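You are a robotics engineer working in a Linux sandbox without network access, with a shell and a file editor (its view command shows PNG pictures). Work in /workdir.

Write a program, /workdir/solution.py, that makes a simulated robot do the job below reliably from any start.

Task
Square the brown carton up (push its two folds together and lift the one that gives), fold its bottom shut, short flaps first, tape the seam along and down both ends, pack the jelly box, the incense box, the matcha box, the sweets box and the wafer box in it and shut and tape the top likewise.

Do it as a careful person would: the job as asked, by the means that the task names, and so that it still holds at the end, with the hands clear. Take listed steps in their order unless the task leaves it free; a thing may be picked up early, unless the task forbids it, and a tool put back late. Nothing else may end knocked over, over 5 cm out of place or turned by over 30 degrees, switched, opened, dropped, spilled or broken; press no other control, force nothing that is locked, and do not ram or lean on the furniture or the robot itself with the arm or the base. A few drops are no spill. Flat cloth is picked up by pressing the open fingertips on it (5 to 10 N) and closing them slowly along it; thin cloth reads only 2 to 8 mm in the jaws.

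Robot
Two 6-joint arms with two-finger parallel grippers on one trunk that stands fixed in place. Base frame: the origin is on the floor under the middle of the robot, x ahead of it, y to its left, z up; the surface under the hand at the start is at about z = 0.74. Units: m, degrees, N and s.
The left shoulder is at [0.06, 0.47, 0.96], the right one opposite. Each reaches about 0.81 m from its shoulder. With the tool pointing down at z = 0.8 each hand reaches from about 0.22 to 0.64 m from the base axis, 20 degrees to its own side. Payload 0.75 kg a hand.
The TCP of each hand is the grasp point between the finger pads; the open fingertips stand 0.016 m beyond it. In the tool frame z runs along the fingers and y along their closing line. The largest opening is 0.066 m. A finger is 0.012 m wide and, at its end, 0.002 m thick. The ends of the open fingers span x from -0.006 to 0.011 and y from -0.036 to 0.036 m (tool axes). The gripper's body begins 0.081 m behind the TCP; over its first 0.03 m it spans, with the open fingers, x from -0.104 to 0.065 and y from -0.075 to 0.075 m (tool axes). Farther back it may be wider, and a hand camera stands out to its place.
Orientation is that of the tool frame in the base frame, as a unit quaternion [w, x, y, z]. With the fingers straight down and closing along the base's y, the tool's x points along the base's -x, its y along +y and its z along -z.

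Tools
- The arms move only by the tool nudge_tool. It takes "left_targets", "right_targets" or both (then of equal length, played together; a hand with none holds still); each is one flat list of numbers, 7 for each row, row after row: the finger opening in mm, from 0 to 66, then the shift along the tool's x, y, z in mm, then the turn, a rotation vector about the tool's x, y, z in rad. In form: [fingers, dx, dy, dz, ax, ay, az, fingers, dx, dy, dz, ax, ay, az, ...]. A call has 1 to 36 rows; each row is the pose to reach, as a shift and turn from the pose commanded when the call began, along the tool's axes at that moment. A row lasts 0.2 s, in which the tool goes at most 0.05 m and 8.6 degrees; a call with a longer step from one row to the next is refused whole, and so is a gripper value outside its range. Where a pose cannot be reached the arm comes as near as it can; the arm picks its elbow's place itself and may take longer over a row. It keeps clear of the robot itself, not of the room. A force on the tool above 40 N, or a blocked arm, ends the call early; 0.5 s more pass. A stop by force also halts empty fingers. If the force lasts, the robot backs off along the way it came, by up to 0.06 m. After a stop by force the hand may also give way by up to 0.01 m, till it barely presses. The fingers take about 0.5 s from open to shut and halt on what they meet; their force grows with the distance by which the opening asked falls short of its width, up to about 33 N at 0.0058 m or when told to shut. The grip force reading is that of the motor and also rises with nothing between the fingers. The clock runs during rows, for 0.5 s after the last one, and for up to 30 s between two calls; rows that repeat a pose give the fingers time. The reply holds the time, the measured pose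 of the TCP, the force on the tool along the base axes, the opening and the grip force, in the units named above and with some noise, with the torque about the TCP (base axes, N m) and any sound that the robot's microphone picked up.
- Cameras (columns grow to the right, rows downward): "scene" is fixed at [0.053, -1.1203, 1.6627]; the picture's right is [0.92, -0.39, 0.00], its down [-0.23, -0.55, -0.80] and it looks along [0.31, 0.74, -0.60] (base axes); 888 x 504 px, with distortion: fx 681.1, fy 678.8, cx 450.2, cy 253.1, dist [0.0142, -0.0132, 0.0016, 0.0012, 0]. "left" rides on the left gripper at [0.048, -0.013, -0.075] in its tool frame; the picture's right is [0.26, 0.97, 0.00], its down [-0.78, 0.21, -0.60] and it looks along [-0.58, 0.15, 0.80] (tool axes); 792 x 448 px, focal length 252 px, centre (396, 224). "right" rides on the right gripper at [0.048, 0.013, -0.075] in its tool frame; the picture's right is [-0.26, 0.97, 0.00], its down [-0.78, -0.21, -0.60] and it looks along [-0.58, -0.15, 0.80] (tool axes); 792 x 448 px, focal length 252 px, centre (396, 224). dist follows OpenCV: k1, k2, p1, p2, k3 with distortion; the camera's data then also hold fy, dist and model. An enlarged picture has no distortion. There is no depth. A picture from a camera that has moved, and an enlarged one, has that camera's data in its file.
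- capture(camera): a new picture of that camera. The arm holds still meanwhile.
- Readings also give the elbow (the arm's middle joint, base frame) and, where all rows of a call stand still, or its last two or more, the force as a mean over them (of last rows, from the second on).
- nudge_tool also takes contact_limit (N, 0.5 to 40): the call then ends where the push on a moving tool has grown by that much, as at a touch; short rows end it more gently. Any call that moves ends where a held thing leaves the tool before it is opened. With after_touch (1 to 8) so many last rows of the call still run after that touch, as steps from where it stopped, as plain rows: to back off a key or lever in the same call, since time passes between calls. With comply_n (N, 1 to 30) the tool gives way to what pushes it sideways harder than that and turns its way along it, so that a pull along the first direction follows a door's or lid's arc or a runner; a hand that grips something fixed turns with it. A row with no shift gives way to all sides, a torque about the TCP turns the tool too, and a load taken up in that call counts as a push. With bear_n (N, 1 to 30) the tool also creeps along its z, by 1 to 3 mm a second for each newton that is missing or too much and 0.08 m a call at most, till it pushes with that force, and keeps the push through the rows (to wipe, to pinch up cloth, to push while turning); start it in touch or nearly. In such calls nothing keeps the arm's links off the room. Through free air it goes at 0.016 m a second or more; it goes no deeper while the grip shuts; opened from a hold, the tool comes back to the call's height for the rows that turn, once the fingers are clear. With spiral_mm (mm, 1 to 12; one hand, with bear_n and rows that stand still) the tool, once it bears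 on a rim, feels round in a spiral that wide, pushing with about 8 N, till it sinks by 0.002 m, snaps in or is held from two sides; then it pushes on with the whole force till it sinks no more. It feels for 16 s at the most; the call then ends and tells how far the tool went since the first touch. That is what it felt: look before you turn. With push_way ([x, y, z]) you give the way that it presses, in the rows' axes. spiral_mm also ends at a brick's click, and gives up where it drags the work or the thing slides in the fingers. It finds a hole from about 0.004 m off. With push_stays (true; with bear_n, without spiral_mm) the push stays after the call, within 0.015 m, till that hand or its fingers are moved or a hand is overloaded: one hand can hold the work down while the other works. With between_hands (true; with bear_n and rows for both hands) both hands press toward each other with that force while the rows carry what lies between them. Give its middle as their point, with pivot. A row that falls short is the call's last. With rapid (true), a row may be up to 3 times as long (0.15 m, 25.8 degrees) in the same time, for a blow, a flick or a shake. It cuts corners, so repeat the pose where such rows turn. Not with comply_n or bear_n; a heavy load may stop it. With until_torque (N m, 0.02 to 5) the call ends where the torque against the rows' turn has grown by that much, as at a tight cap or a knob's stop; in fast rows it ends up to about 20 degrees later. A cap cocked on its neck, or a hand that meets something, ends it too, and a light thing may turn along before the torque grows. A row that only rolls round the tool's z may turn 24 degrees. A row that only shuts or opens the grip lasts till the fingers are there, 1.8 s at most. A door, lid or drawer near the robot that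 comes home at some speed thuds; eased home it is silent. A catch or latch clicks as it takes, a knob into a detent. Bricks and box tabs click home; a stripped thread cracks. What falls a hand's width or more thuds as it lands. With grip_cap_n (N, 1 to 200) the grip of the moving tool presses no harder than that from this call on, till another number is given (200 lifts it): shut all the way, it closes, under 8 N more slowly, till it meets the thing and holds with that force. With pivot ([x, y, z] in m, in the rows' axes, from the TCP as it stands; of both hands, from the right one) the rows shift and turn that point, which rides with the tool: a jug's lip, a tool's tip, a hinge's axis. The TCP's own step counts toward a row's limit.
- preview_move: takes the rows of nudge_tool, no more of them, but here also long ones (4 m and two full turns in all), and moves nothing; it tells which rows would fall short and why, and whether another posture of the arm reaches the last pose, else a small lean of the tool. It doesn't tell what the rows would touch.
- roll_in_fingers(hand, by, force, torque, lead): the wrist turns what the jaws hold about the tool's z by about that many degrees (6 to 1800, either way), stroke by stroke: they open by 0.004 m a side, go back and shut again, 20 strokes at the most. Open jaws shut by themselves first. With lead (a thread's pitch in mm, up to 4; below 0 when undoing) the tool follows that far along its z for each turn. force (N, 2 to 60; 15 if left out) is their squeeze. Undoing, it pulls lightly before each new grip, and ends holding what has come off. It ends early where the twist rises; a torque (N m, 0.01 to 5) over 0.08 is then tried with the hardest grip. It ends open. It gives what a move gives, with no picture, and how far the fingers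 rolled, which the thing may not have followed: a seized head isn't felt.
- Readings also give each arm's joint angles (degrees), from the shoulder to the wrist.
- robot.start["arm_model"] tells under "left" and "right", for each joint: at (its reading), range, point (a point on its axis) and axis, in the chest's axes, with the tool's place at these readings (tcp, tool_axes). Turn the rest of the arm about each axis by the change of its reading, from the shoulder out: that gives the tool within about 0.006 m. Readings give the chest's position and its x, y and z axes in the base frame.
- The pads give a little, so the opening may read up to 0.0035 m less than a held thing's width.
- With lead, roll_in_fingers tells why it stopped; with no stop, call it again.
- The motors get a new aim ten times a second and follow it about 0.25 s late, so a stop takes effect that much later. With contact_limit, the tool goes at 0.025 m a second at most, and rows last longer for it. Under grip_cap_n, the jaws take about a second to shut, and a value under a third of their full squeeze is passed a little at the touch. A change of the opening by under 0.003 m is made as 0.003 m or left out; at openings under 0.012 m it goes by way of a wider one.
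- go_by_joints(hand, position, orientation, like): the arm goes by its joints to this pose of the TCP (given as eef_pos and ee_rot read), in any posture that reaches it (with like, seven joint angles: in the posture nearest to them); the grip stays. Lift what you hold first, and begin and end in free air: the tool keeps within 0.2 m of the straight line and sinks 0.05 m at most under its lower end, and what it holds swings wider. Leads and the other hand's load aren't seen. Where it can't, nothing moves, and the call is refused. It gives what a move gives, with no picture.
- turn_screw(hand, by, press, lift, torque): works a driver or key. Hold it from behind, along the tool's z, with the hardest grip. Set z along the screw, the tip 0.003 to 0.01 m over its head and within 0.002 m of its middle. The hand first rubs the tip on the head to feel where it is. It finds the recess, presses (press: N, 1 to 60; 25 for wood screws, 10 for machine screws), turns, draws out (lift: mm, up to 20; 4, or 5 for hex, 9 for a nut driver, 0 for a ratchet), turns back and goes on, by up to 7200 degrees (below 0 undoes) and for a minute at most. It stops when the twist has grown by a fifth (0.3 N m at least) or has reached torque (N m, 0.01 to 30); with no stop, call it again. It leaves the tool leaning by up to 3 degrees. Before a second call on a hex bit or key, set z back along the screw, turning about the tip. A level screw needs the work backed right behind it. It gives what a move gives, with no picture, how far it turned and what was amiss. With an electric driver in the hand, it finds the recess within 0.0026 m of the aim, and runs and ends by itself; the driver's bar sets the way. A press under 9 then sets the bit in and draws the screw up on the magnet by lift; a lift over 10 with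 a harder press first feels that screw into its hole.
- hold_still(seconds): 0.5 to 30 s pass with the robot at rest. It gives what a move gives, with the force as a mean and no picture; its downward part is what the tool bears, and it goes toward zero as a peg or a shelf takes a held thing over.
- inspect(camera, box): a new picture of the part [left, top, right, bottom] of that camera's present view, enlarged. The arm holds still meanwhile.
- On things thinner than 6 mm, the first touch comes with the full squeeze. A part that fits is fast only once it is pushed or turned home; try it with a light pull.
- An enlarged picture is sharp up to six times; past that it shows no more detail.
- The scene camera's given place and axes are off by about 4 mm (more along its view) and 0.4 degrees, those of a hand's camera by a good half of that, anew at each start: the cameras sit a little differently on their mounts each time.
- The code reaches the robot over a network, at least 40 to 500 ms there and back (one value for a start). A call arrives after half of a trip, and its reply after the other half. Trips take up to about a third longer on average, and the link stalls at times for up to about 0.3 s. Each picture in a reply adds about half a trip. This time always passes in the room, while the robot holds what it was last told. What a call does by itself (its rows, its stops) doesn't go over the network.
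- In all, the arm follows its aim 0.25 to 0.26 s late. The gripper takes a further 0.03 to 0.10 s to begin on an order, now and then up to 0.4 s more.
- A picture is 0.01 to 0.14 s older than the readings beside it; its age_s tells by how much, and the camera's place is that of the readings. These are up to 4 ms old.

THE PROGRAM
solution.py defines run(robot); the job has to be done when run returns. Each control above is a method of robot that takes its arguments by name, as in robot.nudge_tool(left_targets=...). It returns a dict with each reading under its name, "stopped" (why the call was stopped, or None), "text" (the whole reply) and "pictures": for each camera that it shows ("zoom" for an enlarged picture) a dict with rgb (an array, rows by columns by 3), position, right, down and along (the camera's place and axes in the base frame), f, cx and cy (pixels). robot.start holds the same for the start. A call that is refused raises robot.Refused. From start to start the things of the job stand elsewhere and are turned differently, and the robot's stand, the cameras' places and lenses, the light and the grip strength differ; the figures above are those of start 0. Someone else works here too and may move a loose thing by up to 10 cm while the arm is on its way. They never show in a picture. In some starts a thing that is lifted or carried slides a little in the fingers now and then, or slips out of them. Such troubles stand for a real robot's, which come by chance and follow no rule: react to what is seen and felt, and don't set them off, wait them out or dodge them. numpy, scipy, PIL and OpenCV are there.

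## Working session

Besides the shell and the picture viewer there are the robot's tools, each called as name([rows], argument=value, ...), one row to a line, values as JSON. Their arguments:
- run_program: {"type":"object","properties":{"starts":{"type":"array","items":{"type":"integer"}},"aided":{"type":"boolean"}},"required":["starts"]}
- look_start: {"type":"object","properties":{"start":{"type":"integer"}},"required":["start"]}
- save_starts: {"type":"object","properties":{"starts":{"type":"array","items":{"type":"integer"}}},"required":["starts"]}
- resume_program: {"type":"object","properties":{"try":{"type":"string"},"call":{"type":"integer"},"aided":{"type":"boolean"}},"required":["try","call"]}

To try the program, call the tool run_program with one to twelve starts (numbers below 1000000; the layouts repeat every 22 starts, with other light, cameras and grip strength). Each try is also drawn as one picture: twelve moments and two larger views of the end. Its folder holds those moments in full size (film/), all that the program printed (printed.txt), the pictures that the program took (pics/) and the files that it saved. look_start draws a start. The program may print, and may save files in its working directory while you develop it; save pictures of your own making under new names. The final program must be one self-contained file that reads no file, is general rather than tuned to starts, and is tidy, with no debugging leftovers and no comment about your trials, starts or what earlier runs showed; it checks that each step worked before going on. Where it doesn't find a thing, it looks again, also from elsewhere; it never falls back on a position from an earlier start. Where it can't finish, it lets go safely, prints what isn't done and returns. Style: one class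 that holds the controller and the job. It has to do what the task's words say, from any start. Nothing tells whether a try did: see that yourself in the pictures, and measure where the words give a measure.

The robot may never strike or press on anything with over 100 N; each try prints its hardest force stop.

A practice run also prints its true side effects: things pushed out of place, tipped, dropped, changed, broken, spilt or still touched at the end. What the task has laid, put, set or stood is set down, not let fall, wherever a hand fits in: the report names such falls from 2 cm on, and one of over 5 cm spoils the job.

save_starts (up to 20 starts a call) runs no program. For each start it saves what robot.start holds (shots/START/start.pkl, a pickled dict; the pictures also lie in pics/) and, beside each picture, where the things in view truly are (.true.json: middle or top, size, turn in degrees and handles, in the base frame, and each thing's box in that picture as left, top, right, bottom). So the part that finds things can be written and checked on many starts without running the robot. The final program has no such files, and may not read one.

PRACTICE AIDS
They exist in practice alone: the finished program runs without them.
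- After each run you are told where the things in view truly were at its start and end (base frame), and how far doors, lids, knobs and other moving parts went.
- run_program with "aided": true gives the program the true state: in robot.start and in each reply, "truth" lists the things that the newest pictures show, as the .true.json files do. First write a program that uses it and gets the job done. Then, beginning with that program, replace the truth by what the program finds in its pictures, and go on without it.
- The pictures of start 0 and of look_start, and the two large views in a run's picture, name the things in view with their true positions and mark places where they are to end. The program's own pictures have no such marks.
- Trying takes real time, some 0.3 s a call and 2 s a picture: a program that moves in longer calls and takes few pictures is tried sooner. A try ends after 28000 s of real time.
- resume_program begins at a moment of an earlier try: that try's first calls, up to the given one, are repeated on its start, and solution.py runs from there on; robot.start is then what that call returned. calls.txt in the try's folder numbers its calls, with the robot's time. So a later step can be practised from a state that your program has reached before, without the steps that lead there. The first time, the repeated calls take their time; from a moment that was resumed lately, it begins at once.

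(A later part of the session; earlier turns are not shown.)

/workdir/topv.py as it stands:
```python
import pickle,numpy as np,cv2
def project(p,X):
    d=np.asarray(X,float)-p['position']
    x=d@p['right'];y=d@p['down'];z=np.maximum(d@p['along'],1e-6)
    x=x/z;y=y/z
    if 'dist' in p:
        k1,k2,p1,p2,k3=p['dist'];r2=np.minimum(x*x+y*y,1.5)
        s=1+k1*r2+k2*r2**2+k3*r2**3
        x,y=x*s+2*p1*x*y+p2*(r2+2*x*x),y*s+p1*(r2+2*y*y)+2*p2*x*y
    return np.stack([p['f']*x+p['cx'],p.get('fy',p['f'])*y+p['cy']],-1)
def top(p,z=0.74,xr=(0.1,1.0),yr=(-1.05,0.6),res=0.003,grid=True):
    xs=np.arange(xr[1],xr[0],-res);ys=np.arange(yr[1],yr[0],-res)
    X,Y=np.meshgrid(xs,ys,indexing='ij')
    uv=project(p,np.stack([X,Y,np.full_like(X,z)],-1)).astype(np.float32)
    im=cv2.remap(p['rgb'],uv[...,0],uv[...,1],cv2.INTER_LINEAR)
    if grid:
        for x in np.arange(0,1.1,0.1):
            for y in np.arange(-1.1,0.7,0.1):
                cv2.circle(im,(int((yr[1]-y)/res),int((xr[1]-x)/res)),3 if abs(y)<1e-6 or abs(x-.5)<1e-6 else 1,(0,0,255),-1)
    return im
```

```bash
cd /workdir && cat src/c_calibrate.py lab.py solution.py | head -400
```

```text
    # ------------------------------------------------------------ calibration

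    def find_flat(self, views):
        """Where on the table the views show the flat carton, or None."""
        _, rough = search(lying_carton, vec(0.45, -0.2, 0), (0.2, 0.4, 90), (0.016, 0.016, 7), views)
        turned = vec(*rough[:2] + WIDTH * heading(rough[2])[:2], rough[2] + 180)
        options = []
        for guess in (rough, turned):
            score, guess = search(lying_carton, guess, (0.024, 0.024, 8), (0.004, 0.004, 1.5), views)
            found = fit(lying_carton, guess, (0.01, 0.01, 3), views, windows=(0.008, 0.005))
            options.append((found.share * found.tried, score, found.values))
        _, score, values = max(options, key=lambda option: option[0])
        return vec(*values[:2], wrap(values[2])) if score > 0.2 else None

    @staticmethod
    def sight_flat(view, flat, rough):
        """The turn about the camera and the shift by which the flat carton seems to be moved."""
        shape, eye = lying_carton(flat), view.pose[:3, 3]

        def motion(values):
            return pose(eye + values[3:], spin(values[:3])) @ pose(-eye)
        guess = np.zeros(6)
        if rough:
            tilts = np.arange(-9, 9.1, 1.0)
            turns = [np.r_[view.pose[:3, :3] @ turn, 0, 0, 0]
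                     for turn in itertools.product(tilts, tilts, tilts[1::2])]
            guess = turns[colour_scores(view, shape, [], np.array(list(map(motion, turns))),
                                        0.007).argmax()]
        return fit(lambda values: placed(motion(values), shape), guess, (3,) * 3 + (0.02,) * 3, [view],
                   windows=(0.012, 0.008, 0.005, 0.004, 0.003) if rough else (0.005, 0.004, 0.003))

    def adjust(self, sightings, flats):
        """Fit the errors of both arms, and the carton's places, to the sightings of it."""
        spread = np.r_[np.tile(np.repeat((1, 3, 0.5, 0.005, 0.25, 0.0022), 3), 2),
                       np.tile((0.03, 0.03, 3), len(flats))]
        middle = np.r_[np.zeros(36), np.ravel(flats)]
        floor = np.diag(np.repeat((0.08, 0.0005), 3) ** 2)
        weights = [np.linalg.cholesky(np.linalg.inv(2 * np.linalg.inv(found.information) + floor)).T
                   for _, found in sightings]

        def residuals(scaled):
            values, result = middle + scaled * spread, []
            for (view, found), weight in zip(sightings, weights):
                errors = values[:36].reshape(2, 18)[HANDS.index(view.name)]
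                motion = (view.pose @ inverse(self.true_camera(view.name, view.joints, view.given, errors))
                          @ level(*values[36:].reshape(-1, 3)[view.round])
                          @ inverse(level(*flats[view.round])))
                eye = view.pose[:3, 3]
                miss = weight @ (np.r_[spin_of(motion[:3, :3]), apply(motion, eye) - eye] - found.values)
                result.append(miss / (1 + miss @ miss / 25) ** 0.25)
            return np.concatenate(result + [scaled])
        solution = least_squares(residuals, np.zeros(len(middle)), max_nfev=15)
        values = middle + solution.x * spread
        for hand, errors in zip(HANDS, values[:36].reshape(2, 18)):
            self.arms[hand].errors = errors
        return list(values[36:].reshape(-1, 3))

    def calibrate(self, views, flats):
        """Learn the arms' errors from views of the flat carton, which lay at flats[view.round]."""
        for rough in (True, False, False):
            sightings = []
            for view in views:
                view.pose = self.true_camera(view.name, view.joints, view.given)
                found = self.sight_flat(view, flats[view.round], rough)
                if found.tried > 60 and found.share > 0.6:
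                    sightings.append((view, found))
            flats = self.adjust(sightings, flats)
        for hand in HANDS:
            if sum(view.name == hand for view, _ in sightings) < 5:
                raise RuntimeError(f'the {hand} camera did not see the flat carton often enough')
        return flats
"dev harness: logs calls, pictures and truth around prog.Packer"
import sys,pickle,time,glob,traceback
sys.path.insert(0,'/workdir')
from prog import *
import prog
np.set_printoptions(precision=4,suppress=True,linewidth=170)
fm=lambda v,n=0:'None' if v is None else ','.join(f'{x:.{n}f}' for x in np.ravel(v))
class Lab(Packer):
    quiet=False
    def __init__(s,robot,state=None):
        if state:
            r,t=state.split(':');s.__dict__.update(pickle.load(open(glob.glob(f'/workdir/runs/{r}_*/st_{t}.pkl')[0],'rb')));s.robot=robot
        else:
            s.n=0;s.T={};s.now={};s.k=0;s.note(robot.start);super().__init__(robot)
    def note(s,r):
        if 'truth' in r: s.now={t['name'].replace('brown carton ',''):t for t in r['truth']};s.T.update(s.now)
        for l in r['text'].split('\n'):
            if any(k in l.lower() for k in('sound','heard','stop','short')) and not l.startswith('stops so') and not(s.quiet and set(l.replace(',','').split()[1:])=={'rip'}): print(f'   !{s.n}',l[:170])
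    def call(s,control,**a):
        s.n+=1;r=super().call(control,**a);s.note(r);return r
    def picture(s,camera):
        v=super().picture(camera);d={k:x for k,x in vars(v).items() if k in('name','given','pose','rgb','focal','centre','dist','joints','table')}
        d['mask']=np.packbits(np.isnan(v.log[...,0]));d['truth']=dict(s.T);d['now']=list(s.now);d['call']=s.n;d['tag']=getattr(s,'tag','')
        pickle.dump(d,open(f'v{s.n:04d}_{camera}.pkl','wb'));return v
    def save(s,name):
        pickle.dump({k:v for k,v in vars(s).items() if k!='robot'},open(f'st_{name}.pkl','wb'));print(f'[{name} call {s.n} t={s.reply["clock"]:.0f}]')
def loadv(f):
    d=pickle.load(open(f,'rb'));v=SimpleNamespace(**d);v.log=np.log(v.rgb.astype(np.float32)+6);v.log[np.unpackbits(v.mask)[:v.log[...,0].size].reshape(v.log.shape[:2])>0]=np.nan;v.file=f
    v.tint=cv2.GaussianBlur(v.log,(0,0),1.0)@np.float32([[1,1],[-1.9,0],[0.9,-1]]);return v
def views(run,pat='*'):
    V=[loadv(f) for f in sorted(glob.glob(f'/workdir/runs/{run}{"" if "_" in run else "_*"}/v{pat}.pkl'))];t={}
    for v in V:
        if not hasattr(v,'table'):
            L=t.setdefault(v.name,[])
            if len(L)<5: L.append(table_tint(v))
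            v.table=np.median(L,axis=0)
    return V
def draw(v,shape,others=(),col=(0,0,255),im=None):
    im=v.rgb.copy() if im is None else im
    for u in project(v,rims(shape)[0][seen_rims(v,shape,list(others))]):
        if np.abs(u).max()<3000: cv2.circle(im,(int(u[0]*4-2),int(u[1]*4-2)),3,col,-1,cv2.LINE_AA,2)
    return im
def sheet(ims,cols=3,w=528,crop=None):
    from PIL import Image
    ims=[i[crop[1]:crop[3],crop[0]:crop[2]] if crop else i for i in ims];h=int(w*ims[0].shape[0]/ims[0].shape[1]);ims=[cv2.resize(i,(w,h),interpolation=cv2.INTER_AREA) for i in ims];ims+=[ims[0]*0]*(-len(ims)%cols)
    Image.fromarray(np.vstack([np.hstack(ims[k:k+cols]) for k in range(0,len(ims),cols)])).save('/workdir/v/a.png')
class Fake:
    "kinematic stand-in for the robot"
    class Refused(Exception): pass
    def __init__(s,k):
        s.start=pickle.load(open(f'/workdir/shots/{k}/start.pkl','rb'));s.r={k:v for k,v in s.start.items() if k!='pictures'};s.r['text']='';s.t=0
        s.q={h:np.delete(vec(*s.r[h+'_joint angles']),2) for h in HANDS};s.mount={h:inverse(links(h,s.q[h])[2])@camera_frame(s.start['pictures'][h]) for h in HANDS}
    def out(s):
        for h in HANDS:
            q=s.q[h]+sag(h,s.q[h]);T=links(h,q)[2];s.r[h+'_joint angles']=list(np.insert(q,2,0));s.r[h+'_eef_pos']=list(T[:3,3]);s.r[h+'_ee_rot']=list(np.roll(Rotation.from_matrix(T[:3,:3]).as_quat(),1))
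        s.r['clock']=s.t;return dict(s.r)
    def go_by_joints(s,hand,position,orientation,like): q=np.delete(vec(*like),2);s.t+=1+np.abs(q-s.q[hand]).max()/45;s.q[hand]=q;return s.out()
    def hold_still(s,seconds): s.t+=seconds;return s.out()
    def nudge_tool(s,**a):
        for h in HANDS:
            if h+'_targets' in a:
                T=links(h,s.q[h])[2];rows=np.reshape(a[h+'_targets'],(-1,7))
                for r in rows: s.q[h]=min(solve(h,T@pose(r[1:4]/1000,spin(np.degrees(r[4:])))),key=lambda q:np.abs(q-s.q[h]).max())
                s.r[h+'_opening']=r[0]/1000
        s.t+=0.2*len(rows)+0.8;return s.out()
    def capture(s,camera):
        p=dict(s.start['pictures'][camera])
        if camera in HANDS: T=links(camera,s.q[camera]+sag(camera,s.q[camera]))[2]@s.mount[camera];p.update(position=T[:3,3],right=T[:3,0],down=T[:3,1],along=T[:3,2])
        return dict(pictures={camera:p},text='')
import sys;sys.path.insert(0,'/workdir')
from lab import *
def run(robot):
    s=Lab(robot);t0=time.time()
    s.things['low']=[part(level(0.5,-0.2,0,0.77),(0.6,1.4,0.1))];s.things['card']=[part(level(0.8,-0.25,0,0.87),(0.36,1.0,0.27))]
    s.go_home('left','right');s.tag='scene';s.picture('scene')
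    b=s.T.get('brown carton');c=vec(*b['centre'])+0.075*heading(b['yaw']) if b else vec(*s.T['back wall']['centre'])
    s.tag='cal'
    for h in HANDS:
        way=bearing(c-SHOULDER[h]);opts=[q for _,q in s.viewpoints(h,c,way,55,0.4,2.5,120)];ch=[min(opts,key=lambda q:np.abs(q-HOME).max())]
        while len(ch)<10: ch.append(max(opts,key=lambda q:min(norm((q-p)*(2,2,2,1,1.5,0.5)) for p in ch)))
        while ch:
            q=ch.pop(int(np.argmin([np.abs(q-s.arms[h].joints).max() for q in ch])));s.travel(h,q);s.picture(h)
        s.tag='survey'
        for t,p in ([((0.4,0.1),60),((0.55,0),55),((0.4,-0.1),55)] if h=='left' else [((0.5,-0.6),65),((0.55,-0.15),50)]):
            t=vec(*t,0.76);s.look(h,t,bearing(t-SHOULDER[h]),p,0.38)
        s.tag='cal';s.go_home(h)
    print(s.n,s.reply['clock'],time.time()-t0)
```

```bash
cd /workdir; cat flipw.py; cat tp.py; cat lay.py
```

```text
from reach import *
def S(s,m,yaw,t,press,cam,roll=0):
    "cam=+1: camera up at the start"
    u=Rz(yaw)[:,0];up=-Z if abs(roll)>179 else Z;o=s*u
    G=Rax(u,roll)@frame(-up*cosd(t)-o*sind(t),x=cam*(Z*sind(t)-o*cosd(t)*(up@Z)))
    return m+o*(0.1135-press+0.005*cosd(t))-G[:,2]*0.016-G[:,0]*0.003,G,66
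def flipway(s,m,yaw,m1,t0,cam,sg,t1=60,pr=0.01):
    K=np.linspace(0,1,6)
    return [S(s,m,yaw,t0,-0.03,cam)]+[S(s,m+(m1-m)*k+0.02*Z*(k>0),yaw+(-90-yaw)*k,t0,pr,cam) for k in K]+[S(s,m1+0.07*Z,-90,90,pr,cam,sg*r) for r in range(0,181,30)]+[S(s,A(*m1[:2],z),-90,t1,pr,cam,sg*180) for z in(0.85,0.806)]
if __name__=='__main__':
  m=A(.408,-.134,.8515);m1=A(.37,-.01,.8515)
  for h,s in(('left',-1),('right',1)):
    for cam in(1,-1):
        for sg in(1,-1):
            print(h,cam,sg,end=': ')
            for t0 in(35,45,55,70,80):
                w=flipway(s,m,-40,m1,t0,cam,sg);a=score(h,[x[:2] for x in w[:8]],0.01,4);b=score(h,[x[:2] for x in w],0.01,4);print(t0,f'{a[0]:.0f}{a[2]}/{b[0]:.0f}{b[2]}',end=' | ')
            print()
def C(s,m,yaw,press,t=55,dl=0):
    Q=Rz(yaw);ph=45+dl;o=Q@A(s*cosd(ph),-s*sind(ph),0);G=frame(-Z*cosd(t)-o*sind(t),x=o*cosd(t)-Z*sind(t))
    return m+Q@A(s*(.1135-.033*sind(ph)),-s*(.0785-.033*cosd(ph)),0)-o*(press-0.005*cosd(t))-G[:,2]*0.016-G[:,0]*0.003,G,66
HS=(('left',-1),('right',1))
def yawof(R): return np.degrees(np.arctan2(R[1,0],R[0,0]))
def enter(d,way,up=0.1):
    for h in way:
        sc=score(h,way[h],.01,4);print(h,f'{sc[0]:.0f}',sc[2],end='; ');d.op[h]=way[h][0][2];d.jump(h,way[h][0][0]+up*Z,way[h][0][1],near=sc[1])
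def mv(d,way,a,b,tag=None,**k):
    d.move(**{h:way[h][a:b] for h in way},**k)
    if tag: return cshow(d,tag)
def cage(d,m,yaw,m1,y1,t=55):
    way=cageway(m,yaw,m1,y1,t)
    enter(d,way);mv(d,way,0,1);mv(d,way,1,2,v=0.05);mv(d,way,2,7,v=0.06,w=15);mv(d,way,7,8,v=0.08);d.both(0.1*Z,0.1*Z);return cshow(d,'caged')
def cageway(m,yaw,m1,y1,t=55):
    return {h:[C(s,m,yaw,-0.055,t,dl)]+[C(s,m+(m1-m)*k,yaw+(y1-yaw)*k,0.004,t,dl) for k in np.linspace(0,1,6)]+[C(s,m1,y1,-0.055,t,dl)] for h,s,dl in(('left',-1,-20),('right',1,-10))}
def rollway(g,yaw,sg,hi=A(0.37,-0.05,0.955),e=A(0.37,0,0.829)):
    return {h:[S(s,g,yaw,79,-0.02,1),S(s,g,yaw,79,0.01,1),S(s,g+0.04*Z,yaw,85,0.01,1)]+[S(s,hi,-90,90,0.01,1,sg*r) for r in range(0,181,30)]+[S(s,e+z*Z,-90,82,p,1,sg*180) for z,p in((0.04,0.01),(0,0.01),(0,-0.02))] for h,s in HS}
def tip(m,o,half,hz,a,G,r=0.055): return m+o*half+hz*Z+r*(Z*cosd(a)+o*sind(a))-0.008*(o*cosd(a)-Z*sind(a))-G[:,2]*0.014,G,0
def splayS(m,u): return {h:[tip(m,s*u,0.11,0.0465,a,frame(-Z*cosd(10)-s*u*sind(10),x=-s*u)) for a in(-18,0,25,50,70,40,10)] for h,s in HS}
def splayL(m,u,k=1,cam=-1): return {h:[tip(m,-k*s*np.cross(Z,u),0.075,0.0505,a,frame(-Z*cosd(35)-s*u*sind(35),x=cam*s*u)) for a in(-18,0,25,50,70,40,10)] for h,s in HS}
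def chk(tag,way,up=0.08): print(tag,[(h,*[(f'{x[0]:.0f}',x[2]) for x in [score(h,[(way[h][0][0]+up*Z,way[h][0][1])]+way[h],.01,4)]]) for h in way])
from dev2 import *
class TP:
    def __init__(s,d,top,u):
        s.d=d;s.top=top;s.u=u;s.H=A(-.012,-.001,-.030);gx=A(sind(39),0,cosd(39));gy=A(0,-1,0);s.G=np.stack([gx,gy,np.cross(gx,gy)],1)
    def T(s,du,dz,beta):
        R=gunR(-s.u,beta)@s.G.T;return (s.top+s.u*du/1000+Z*(dz+5)/1000-R@(s.H+s.G@ROLLER),R)
    def sh(s,t):
        d=s.d;p,R=d.true('right');x=gunrel(d);c,Q,w=cstate(d);tp=c+Q@A(0,0,.07675)+0.054*Z
        if not x: print(t,'unseen');return
        r=Q.T@(p+R@(x[0]+x[1]@ROLLER)-tp);g=Q.T@R@x[1][:,0]
        print(t,fm(A(r[0],r[2],-r[1])*1000),f'b={np.degrees(np.arctan2(g[1],g[0])):.0f}','F',fm(d.F('right')),'C',fm((tp-s.top)*1000))
    def go(s,*L,v=0.03):
        for P in L: s.d.move(right=[s.T(*P)],v=v,w=12);s.sh(P)
from topv import *
from dev import load,Rz,A
import json
from PIL import Image
def things(k):
    T={}
    for c in('left','right','scene'):
        for t in json.load(open(f'shots/{k}/pics/000_{c}.true.json'))['things']: T[t['name']]=t
    return T
if __name__=='__main__':
  ims=[];xr=(0.1,0.9);yr=(-0.95,0.55);res=0.004
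  for k in range(22):
    p=load(f'shots/{k}/pics/000_scene.png');im=top(p,0.74,xr,yr,res).copy();T=things(k)
    px=lambda P:(int((yr[1]-P[1])/res),int((xr[1]-P[0])/res))
    def rect(c,yaw,x0,x1,y0,y1,col): cv2.polylines(im,[np.array([px(A(c)+Rz(yaw)@A(a,b,0)) for a,b in((x0,y0),(x1,y0),(x1,y1),(x0,y1))])],True,col,1)
    for n,t in T.items():
        if n.endswith('box') or 'gun' in n or n=='leaflet': l,w=t['size'][:2];rect(t['centre'],t['yaw'],-l/2,l/2,-w/2,w/2,(255,0,0))
    if 'brown carton' in T: t=T['brown carton'];rect(t['centre'],t['yaw'],-.11,.26,-.1265,.1265,(0,0,255))
    for s in(1,-1): cv2.circle(im,px((0.06,s*0.47)),int(0.58/res),(0,160,0),1)
    cv2.putText(im,str(k),(2,14),0,0.5,(255,255,255),2);ims.append(im)
  ims+=[ims[0]*0]*2
  Image.fromarray(np.vstack([np.hstack(ims[i:i+4]) for i in range(0,24,4)])).save('v/a.png')
```

```bash
cd /workdir && cat dev.py | head -120; ls runs | tail -30; cat shots/0/*scene*.true.json 2>/dev/null | head -c 2500; ls shots/0 shots/0/pics
```

```text
import numpy as np, cv2, json, time
from scipy.spatial.transform import Rotation as Rot
from PIL import Image
np.set_printoptions(precision=4,suppress=True,linewidth=170)
A=lambda *a: np.array(a if len(a)>1 else a[0],float)
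def unit(v): v=np.asarray(v,float); return v/np.linalg.norm(v)
def Rx(d): return Rot.from_euler('x',d,degrees=True).as_matrix()
def Ry(d): return Rot.from_euler('y',d,degrees=True).as_matrix()
def Rz(d): return Rot.from_euler('z',d,degrees=True).as_matrix()
def Rax(ax,d): return Rot.from_rotvec(unit(ax)*np.radians(d)).as_matrix()
def q2R(q): return Rot.from_quat([q[1],q[2],q[3],q[0]]).as_matrix()
def R2q(R): x,y,z,w=Rot.from_matrix(R).as_quat(); return [w,x,y,z]
def rv(R): return Rot.from_matrix(R).as_rotvec()
def frame(z,y=None,x=None):
    z=unit(z)
    if y is not None:
        y=A(y); y=unit(y-z*(y@z)); x=np.cross(y,z)
    else:
        x=A(x); x=unit(x-z*(x@z)); y=np.cross(z,x)
    return np.stack([x,y,z],1)
DOWN=frame([0,0,-1],[0,1,0])
SH={'left':A(0.06,0.47,0.96),'right':A(0.06,-0.47,0.96)}
SG={'left':-1,'right':1}
LO=A(-175,-104,2,-175,-105,-175);HI=A(175,70,178,175,126,175)
L1=np.hypot(0.0596,0.3);A1=np.degrees(np.arctan2(0.0596,0.3));L2=0.3;L3=0.1998
def fk(h,q,allp=False):
    s=SG[h];R=Rz(s*q[0])@Ry(q[1]);e=SH[h]+R@A(0.0596,0,0.3)
    R=R@Ry(q[2]);w=e+R@A(0,0,L2);R=R@Rz(s*q[3])@Ry(q[4])@Rz(s*q[5]);p=w+R@A(0,0,L3)
    return (p,R,e,w) if allp else (p,R)
def ik_all(h,p,R):
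    s=SG[h];w=A(p)-R[:,2]*L3-SH[h];r=np.hypot(w[0],w[1]);d=np.linalg.norm(w)
    c=(d*d-L1*L1-L2*L2)/(2*L1*L2)
    if abs(c)>1: return []
    b=np.degrees(np.arccos(c));q1=np.degrees(np.arctan2(w[1],w[0]))
    a=np.degrees(np.arctan2(r,w[2])-np.arctan2(L2*np.sin(np.radians(b)),L1+L2*np.cos(np.radians(b))))
    q2=a-A1;q3=b+A1
    M=(Rz(q1)@Ry(q2+q3)).T@R
    t=np.degrees(np.arccos(np.clip(M[2,2],-1,1)));f=np.degrees(np.arctan2(M[1,2],M[0,2]));g=np.degrees(np.arctan2(M[2,1],-M[2,0]))
    wr=lambda x:(x+180)%360-180
    return [A(s*q1,q2,q3,s*f,t,s*g),A(s*q1,q2,q3,wr(s*f+180),-t,wr(s*g+180))]
def ik(h,p,R,near=None):
    S=[q for q in ik_all(h,p,R) if np.all(q>=LO) and np.all(q<=HI)]
    if not S: return None
    near=A(0,0,90,0,80,0) if near is None else near
    return min(S,key=lambda q:np.abs(q-near)[3:].sum())
def project(p,X):
    d=np.asarray(X,float)-p['position']
    x=d@p['right'];y=d@p['down'];z=np.maximum(d@p['along'],1e-6)
    x=x/z;y=y/z
    if 'dist' in p:
        k1,k2,p1,p2,k3=p['dist'];r2=np.minimum(x*x+y*y,1.5)
        s=1+k1*r2+k2*r2**2+k3*r2**3
        x,y=x*s+2*p1*x*y+p2*(r2+2*x*x),y*s+p1*(r2+2*y*y)+2*p2*x*y
    return np.stack([p['f']*x+p['cx'],p.get('fy',p['f'])*y+p['cy']],-1)
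fm=lambda v,n=0:'None' if v is None else ','.join(f'{x:.{n}f}' for x in v)
Z=A(0,0,1)
sind=lambda x:np.sin(np.radians(x));cosd=lambda x:np.cos(np.radians(x))
HANDS=('left','right')
class Count:
    def __init__(s,r): s.r=r;s.n=0
    def __getattr__(s,k):
        f=getattr(s.r,k)
        def g(**kw): s.n+=1;return f(**kw)
        return g
class Dev:
    def __init__(s,robot):
        s.robot=Count(robot);s.r=robot.start;s.T={};s.cmd={};s.op={};s.n=0
        s.take(s.r)
        if 'left_eef_pos' not in s.r: s.take(s.robot.hold_still(seconds=0.5))
        for h in HANDS:
            s.cmd[h]=s.pose(h);s.op[h]=66 if s.r[h+'_opening']>0.06 else 0
        s.scene=robot.start.get('pictures',{}).get('scene')
    def take(s,r):
        if 'left_eef_pos' in r: s.r=r
        s.Tnow={t['name'].replace('brown carton ',''):t for t in r.get('truth',[])}
        s.T.update(s.Tnow)
        for l in r['text'].split('\n'):
            if any(k in l.lower() for k in('sound','heard','stop','short')) and not l.startswith('stops so'): print('   !',l[:200])
        return r
    def pose(s,h): return A(s.r[h+'_eef_pos']),q2R(s.r[h+'_ee_rot'])
    def q(s,h): return np.delete(A(s.r[h+'_joint angles']),2)
    def F(s,h): return A(s.r[h+'_ft_force'])
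    def rows(s,h,way,v,w):
        p0,R0=s.cmd[h];o=s.op[h];out=[]
        for x in way:
            p1=p0 if x[0] is None else A(x[0]);R1=R0 if len(x)<2 or x[1] is None else x[1]
            if len(x)>2 and x[2] is not None: o=x[2]
            out.append((p0,R0,p1,R1,o,max(1,np.linalg.norm(p1-p0)/(v*0.2),np.degrees(np.linalg.norm(rv(R0.T@R1)))/(w*0.2))))
            p0,R0=p1,R1
        return out
    def move(s,left=None,right=None,v=0.15,w=35,hold=0,**kw):
        ways={h:s.rows(h,x,v,w) for h,x in(('left',left),('right',right)) if x is not None}
        N=[int(np.ceil(max(ways[h][k][5] for h in ways)-1e-6)) for k in range(len(next(iter(ways.values()))))]
        seq={h:[] for h in ways}
        for h in ways:
            for (p0,R0,p1,R1,o,_),n in zip(ways[h],N):
                d=rv(R0.T@R1)
                seq[h]+=[(p0+(p1-p0)*k/n,R0@Rot.from_rotvec(d*k/n).as_matrix(),o) for k in range(1,n+1)]
            seq[h]+=[seq[h][-1]]*hold
        for k in range(0,sum(N)+hold,36):
            args={}
            for h in ways:
                p0,R0=s.cmd[h];fl=[]
                for p,R,o in seq[h][k:k+36]: fl+=[float(o),*map(float,R0.T@(p-p0)*1000),*map(float,rv(R0.T@R))]
                args[h+'_targets']=fl
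            r=s.take(s.robot.nudge_tool(**args,**kw))
            for h in ways:
                p,R,o=seq[h][k:k+36][-1];s.op[h]=o
                s.cmd[h]=s.pose(h) if r['stopped'] or 'bear_n' in kw or 'comply_n' in kw else (p,R)
            if r['stopped']:
                return False
        return True
    def go(s,h,p=None,R=None,o=None,**kw): return s.move(**{h:[(p,R,o)]},**kw)
    def rel(s,h,d,**kw): return s.go(h,s.cmd[h][0]+A(d),**kw)
    def fix(s,h,p,R=None,n=2,tol=0.0015):
        for _ in range(n):
            pm,Rm=s.pose(h);e=A(p)-pm
            if np.linalg.norm(e)<tol: break
            s.go(h,s.cmd[h][0]+e,None if R is None else R@Rm.T@s.cmd[h][1],hold=1)
    def grip(s,h,o,**kw): return s.go(h,None,None,o,hold=2,**kw)
041_start8
042_start8
043_start8
044_start8
045_start8
046_start8
047_start8
048_start8
049_start8
050_start8
051_start8
052_start8
053_start8
054_start8
055_start8
056_start8
057_start8
058_start8
059_start8
060_start8
061_start8
062_start8
063_start8
064_start8
065_start0
065_start10
065_start13
065_start2
065_start21
065_start7
shots/0:
pics
start.pkl

shots/0/pics:
000_left.json
000_left.png
000_left.true.json
000_right.json
000_right.png
000_right.true.json
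000_scene.json
000_scene.png
000_scene.true.json
```

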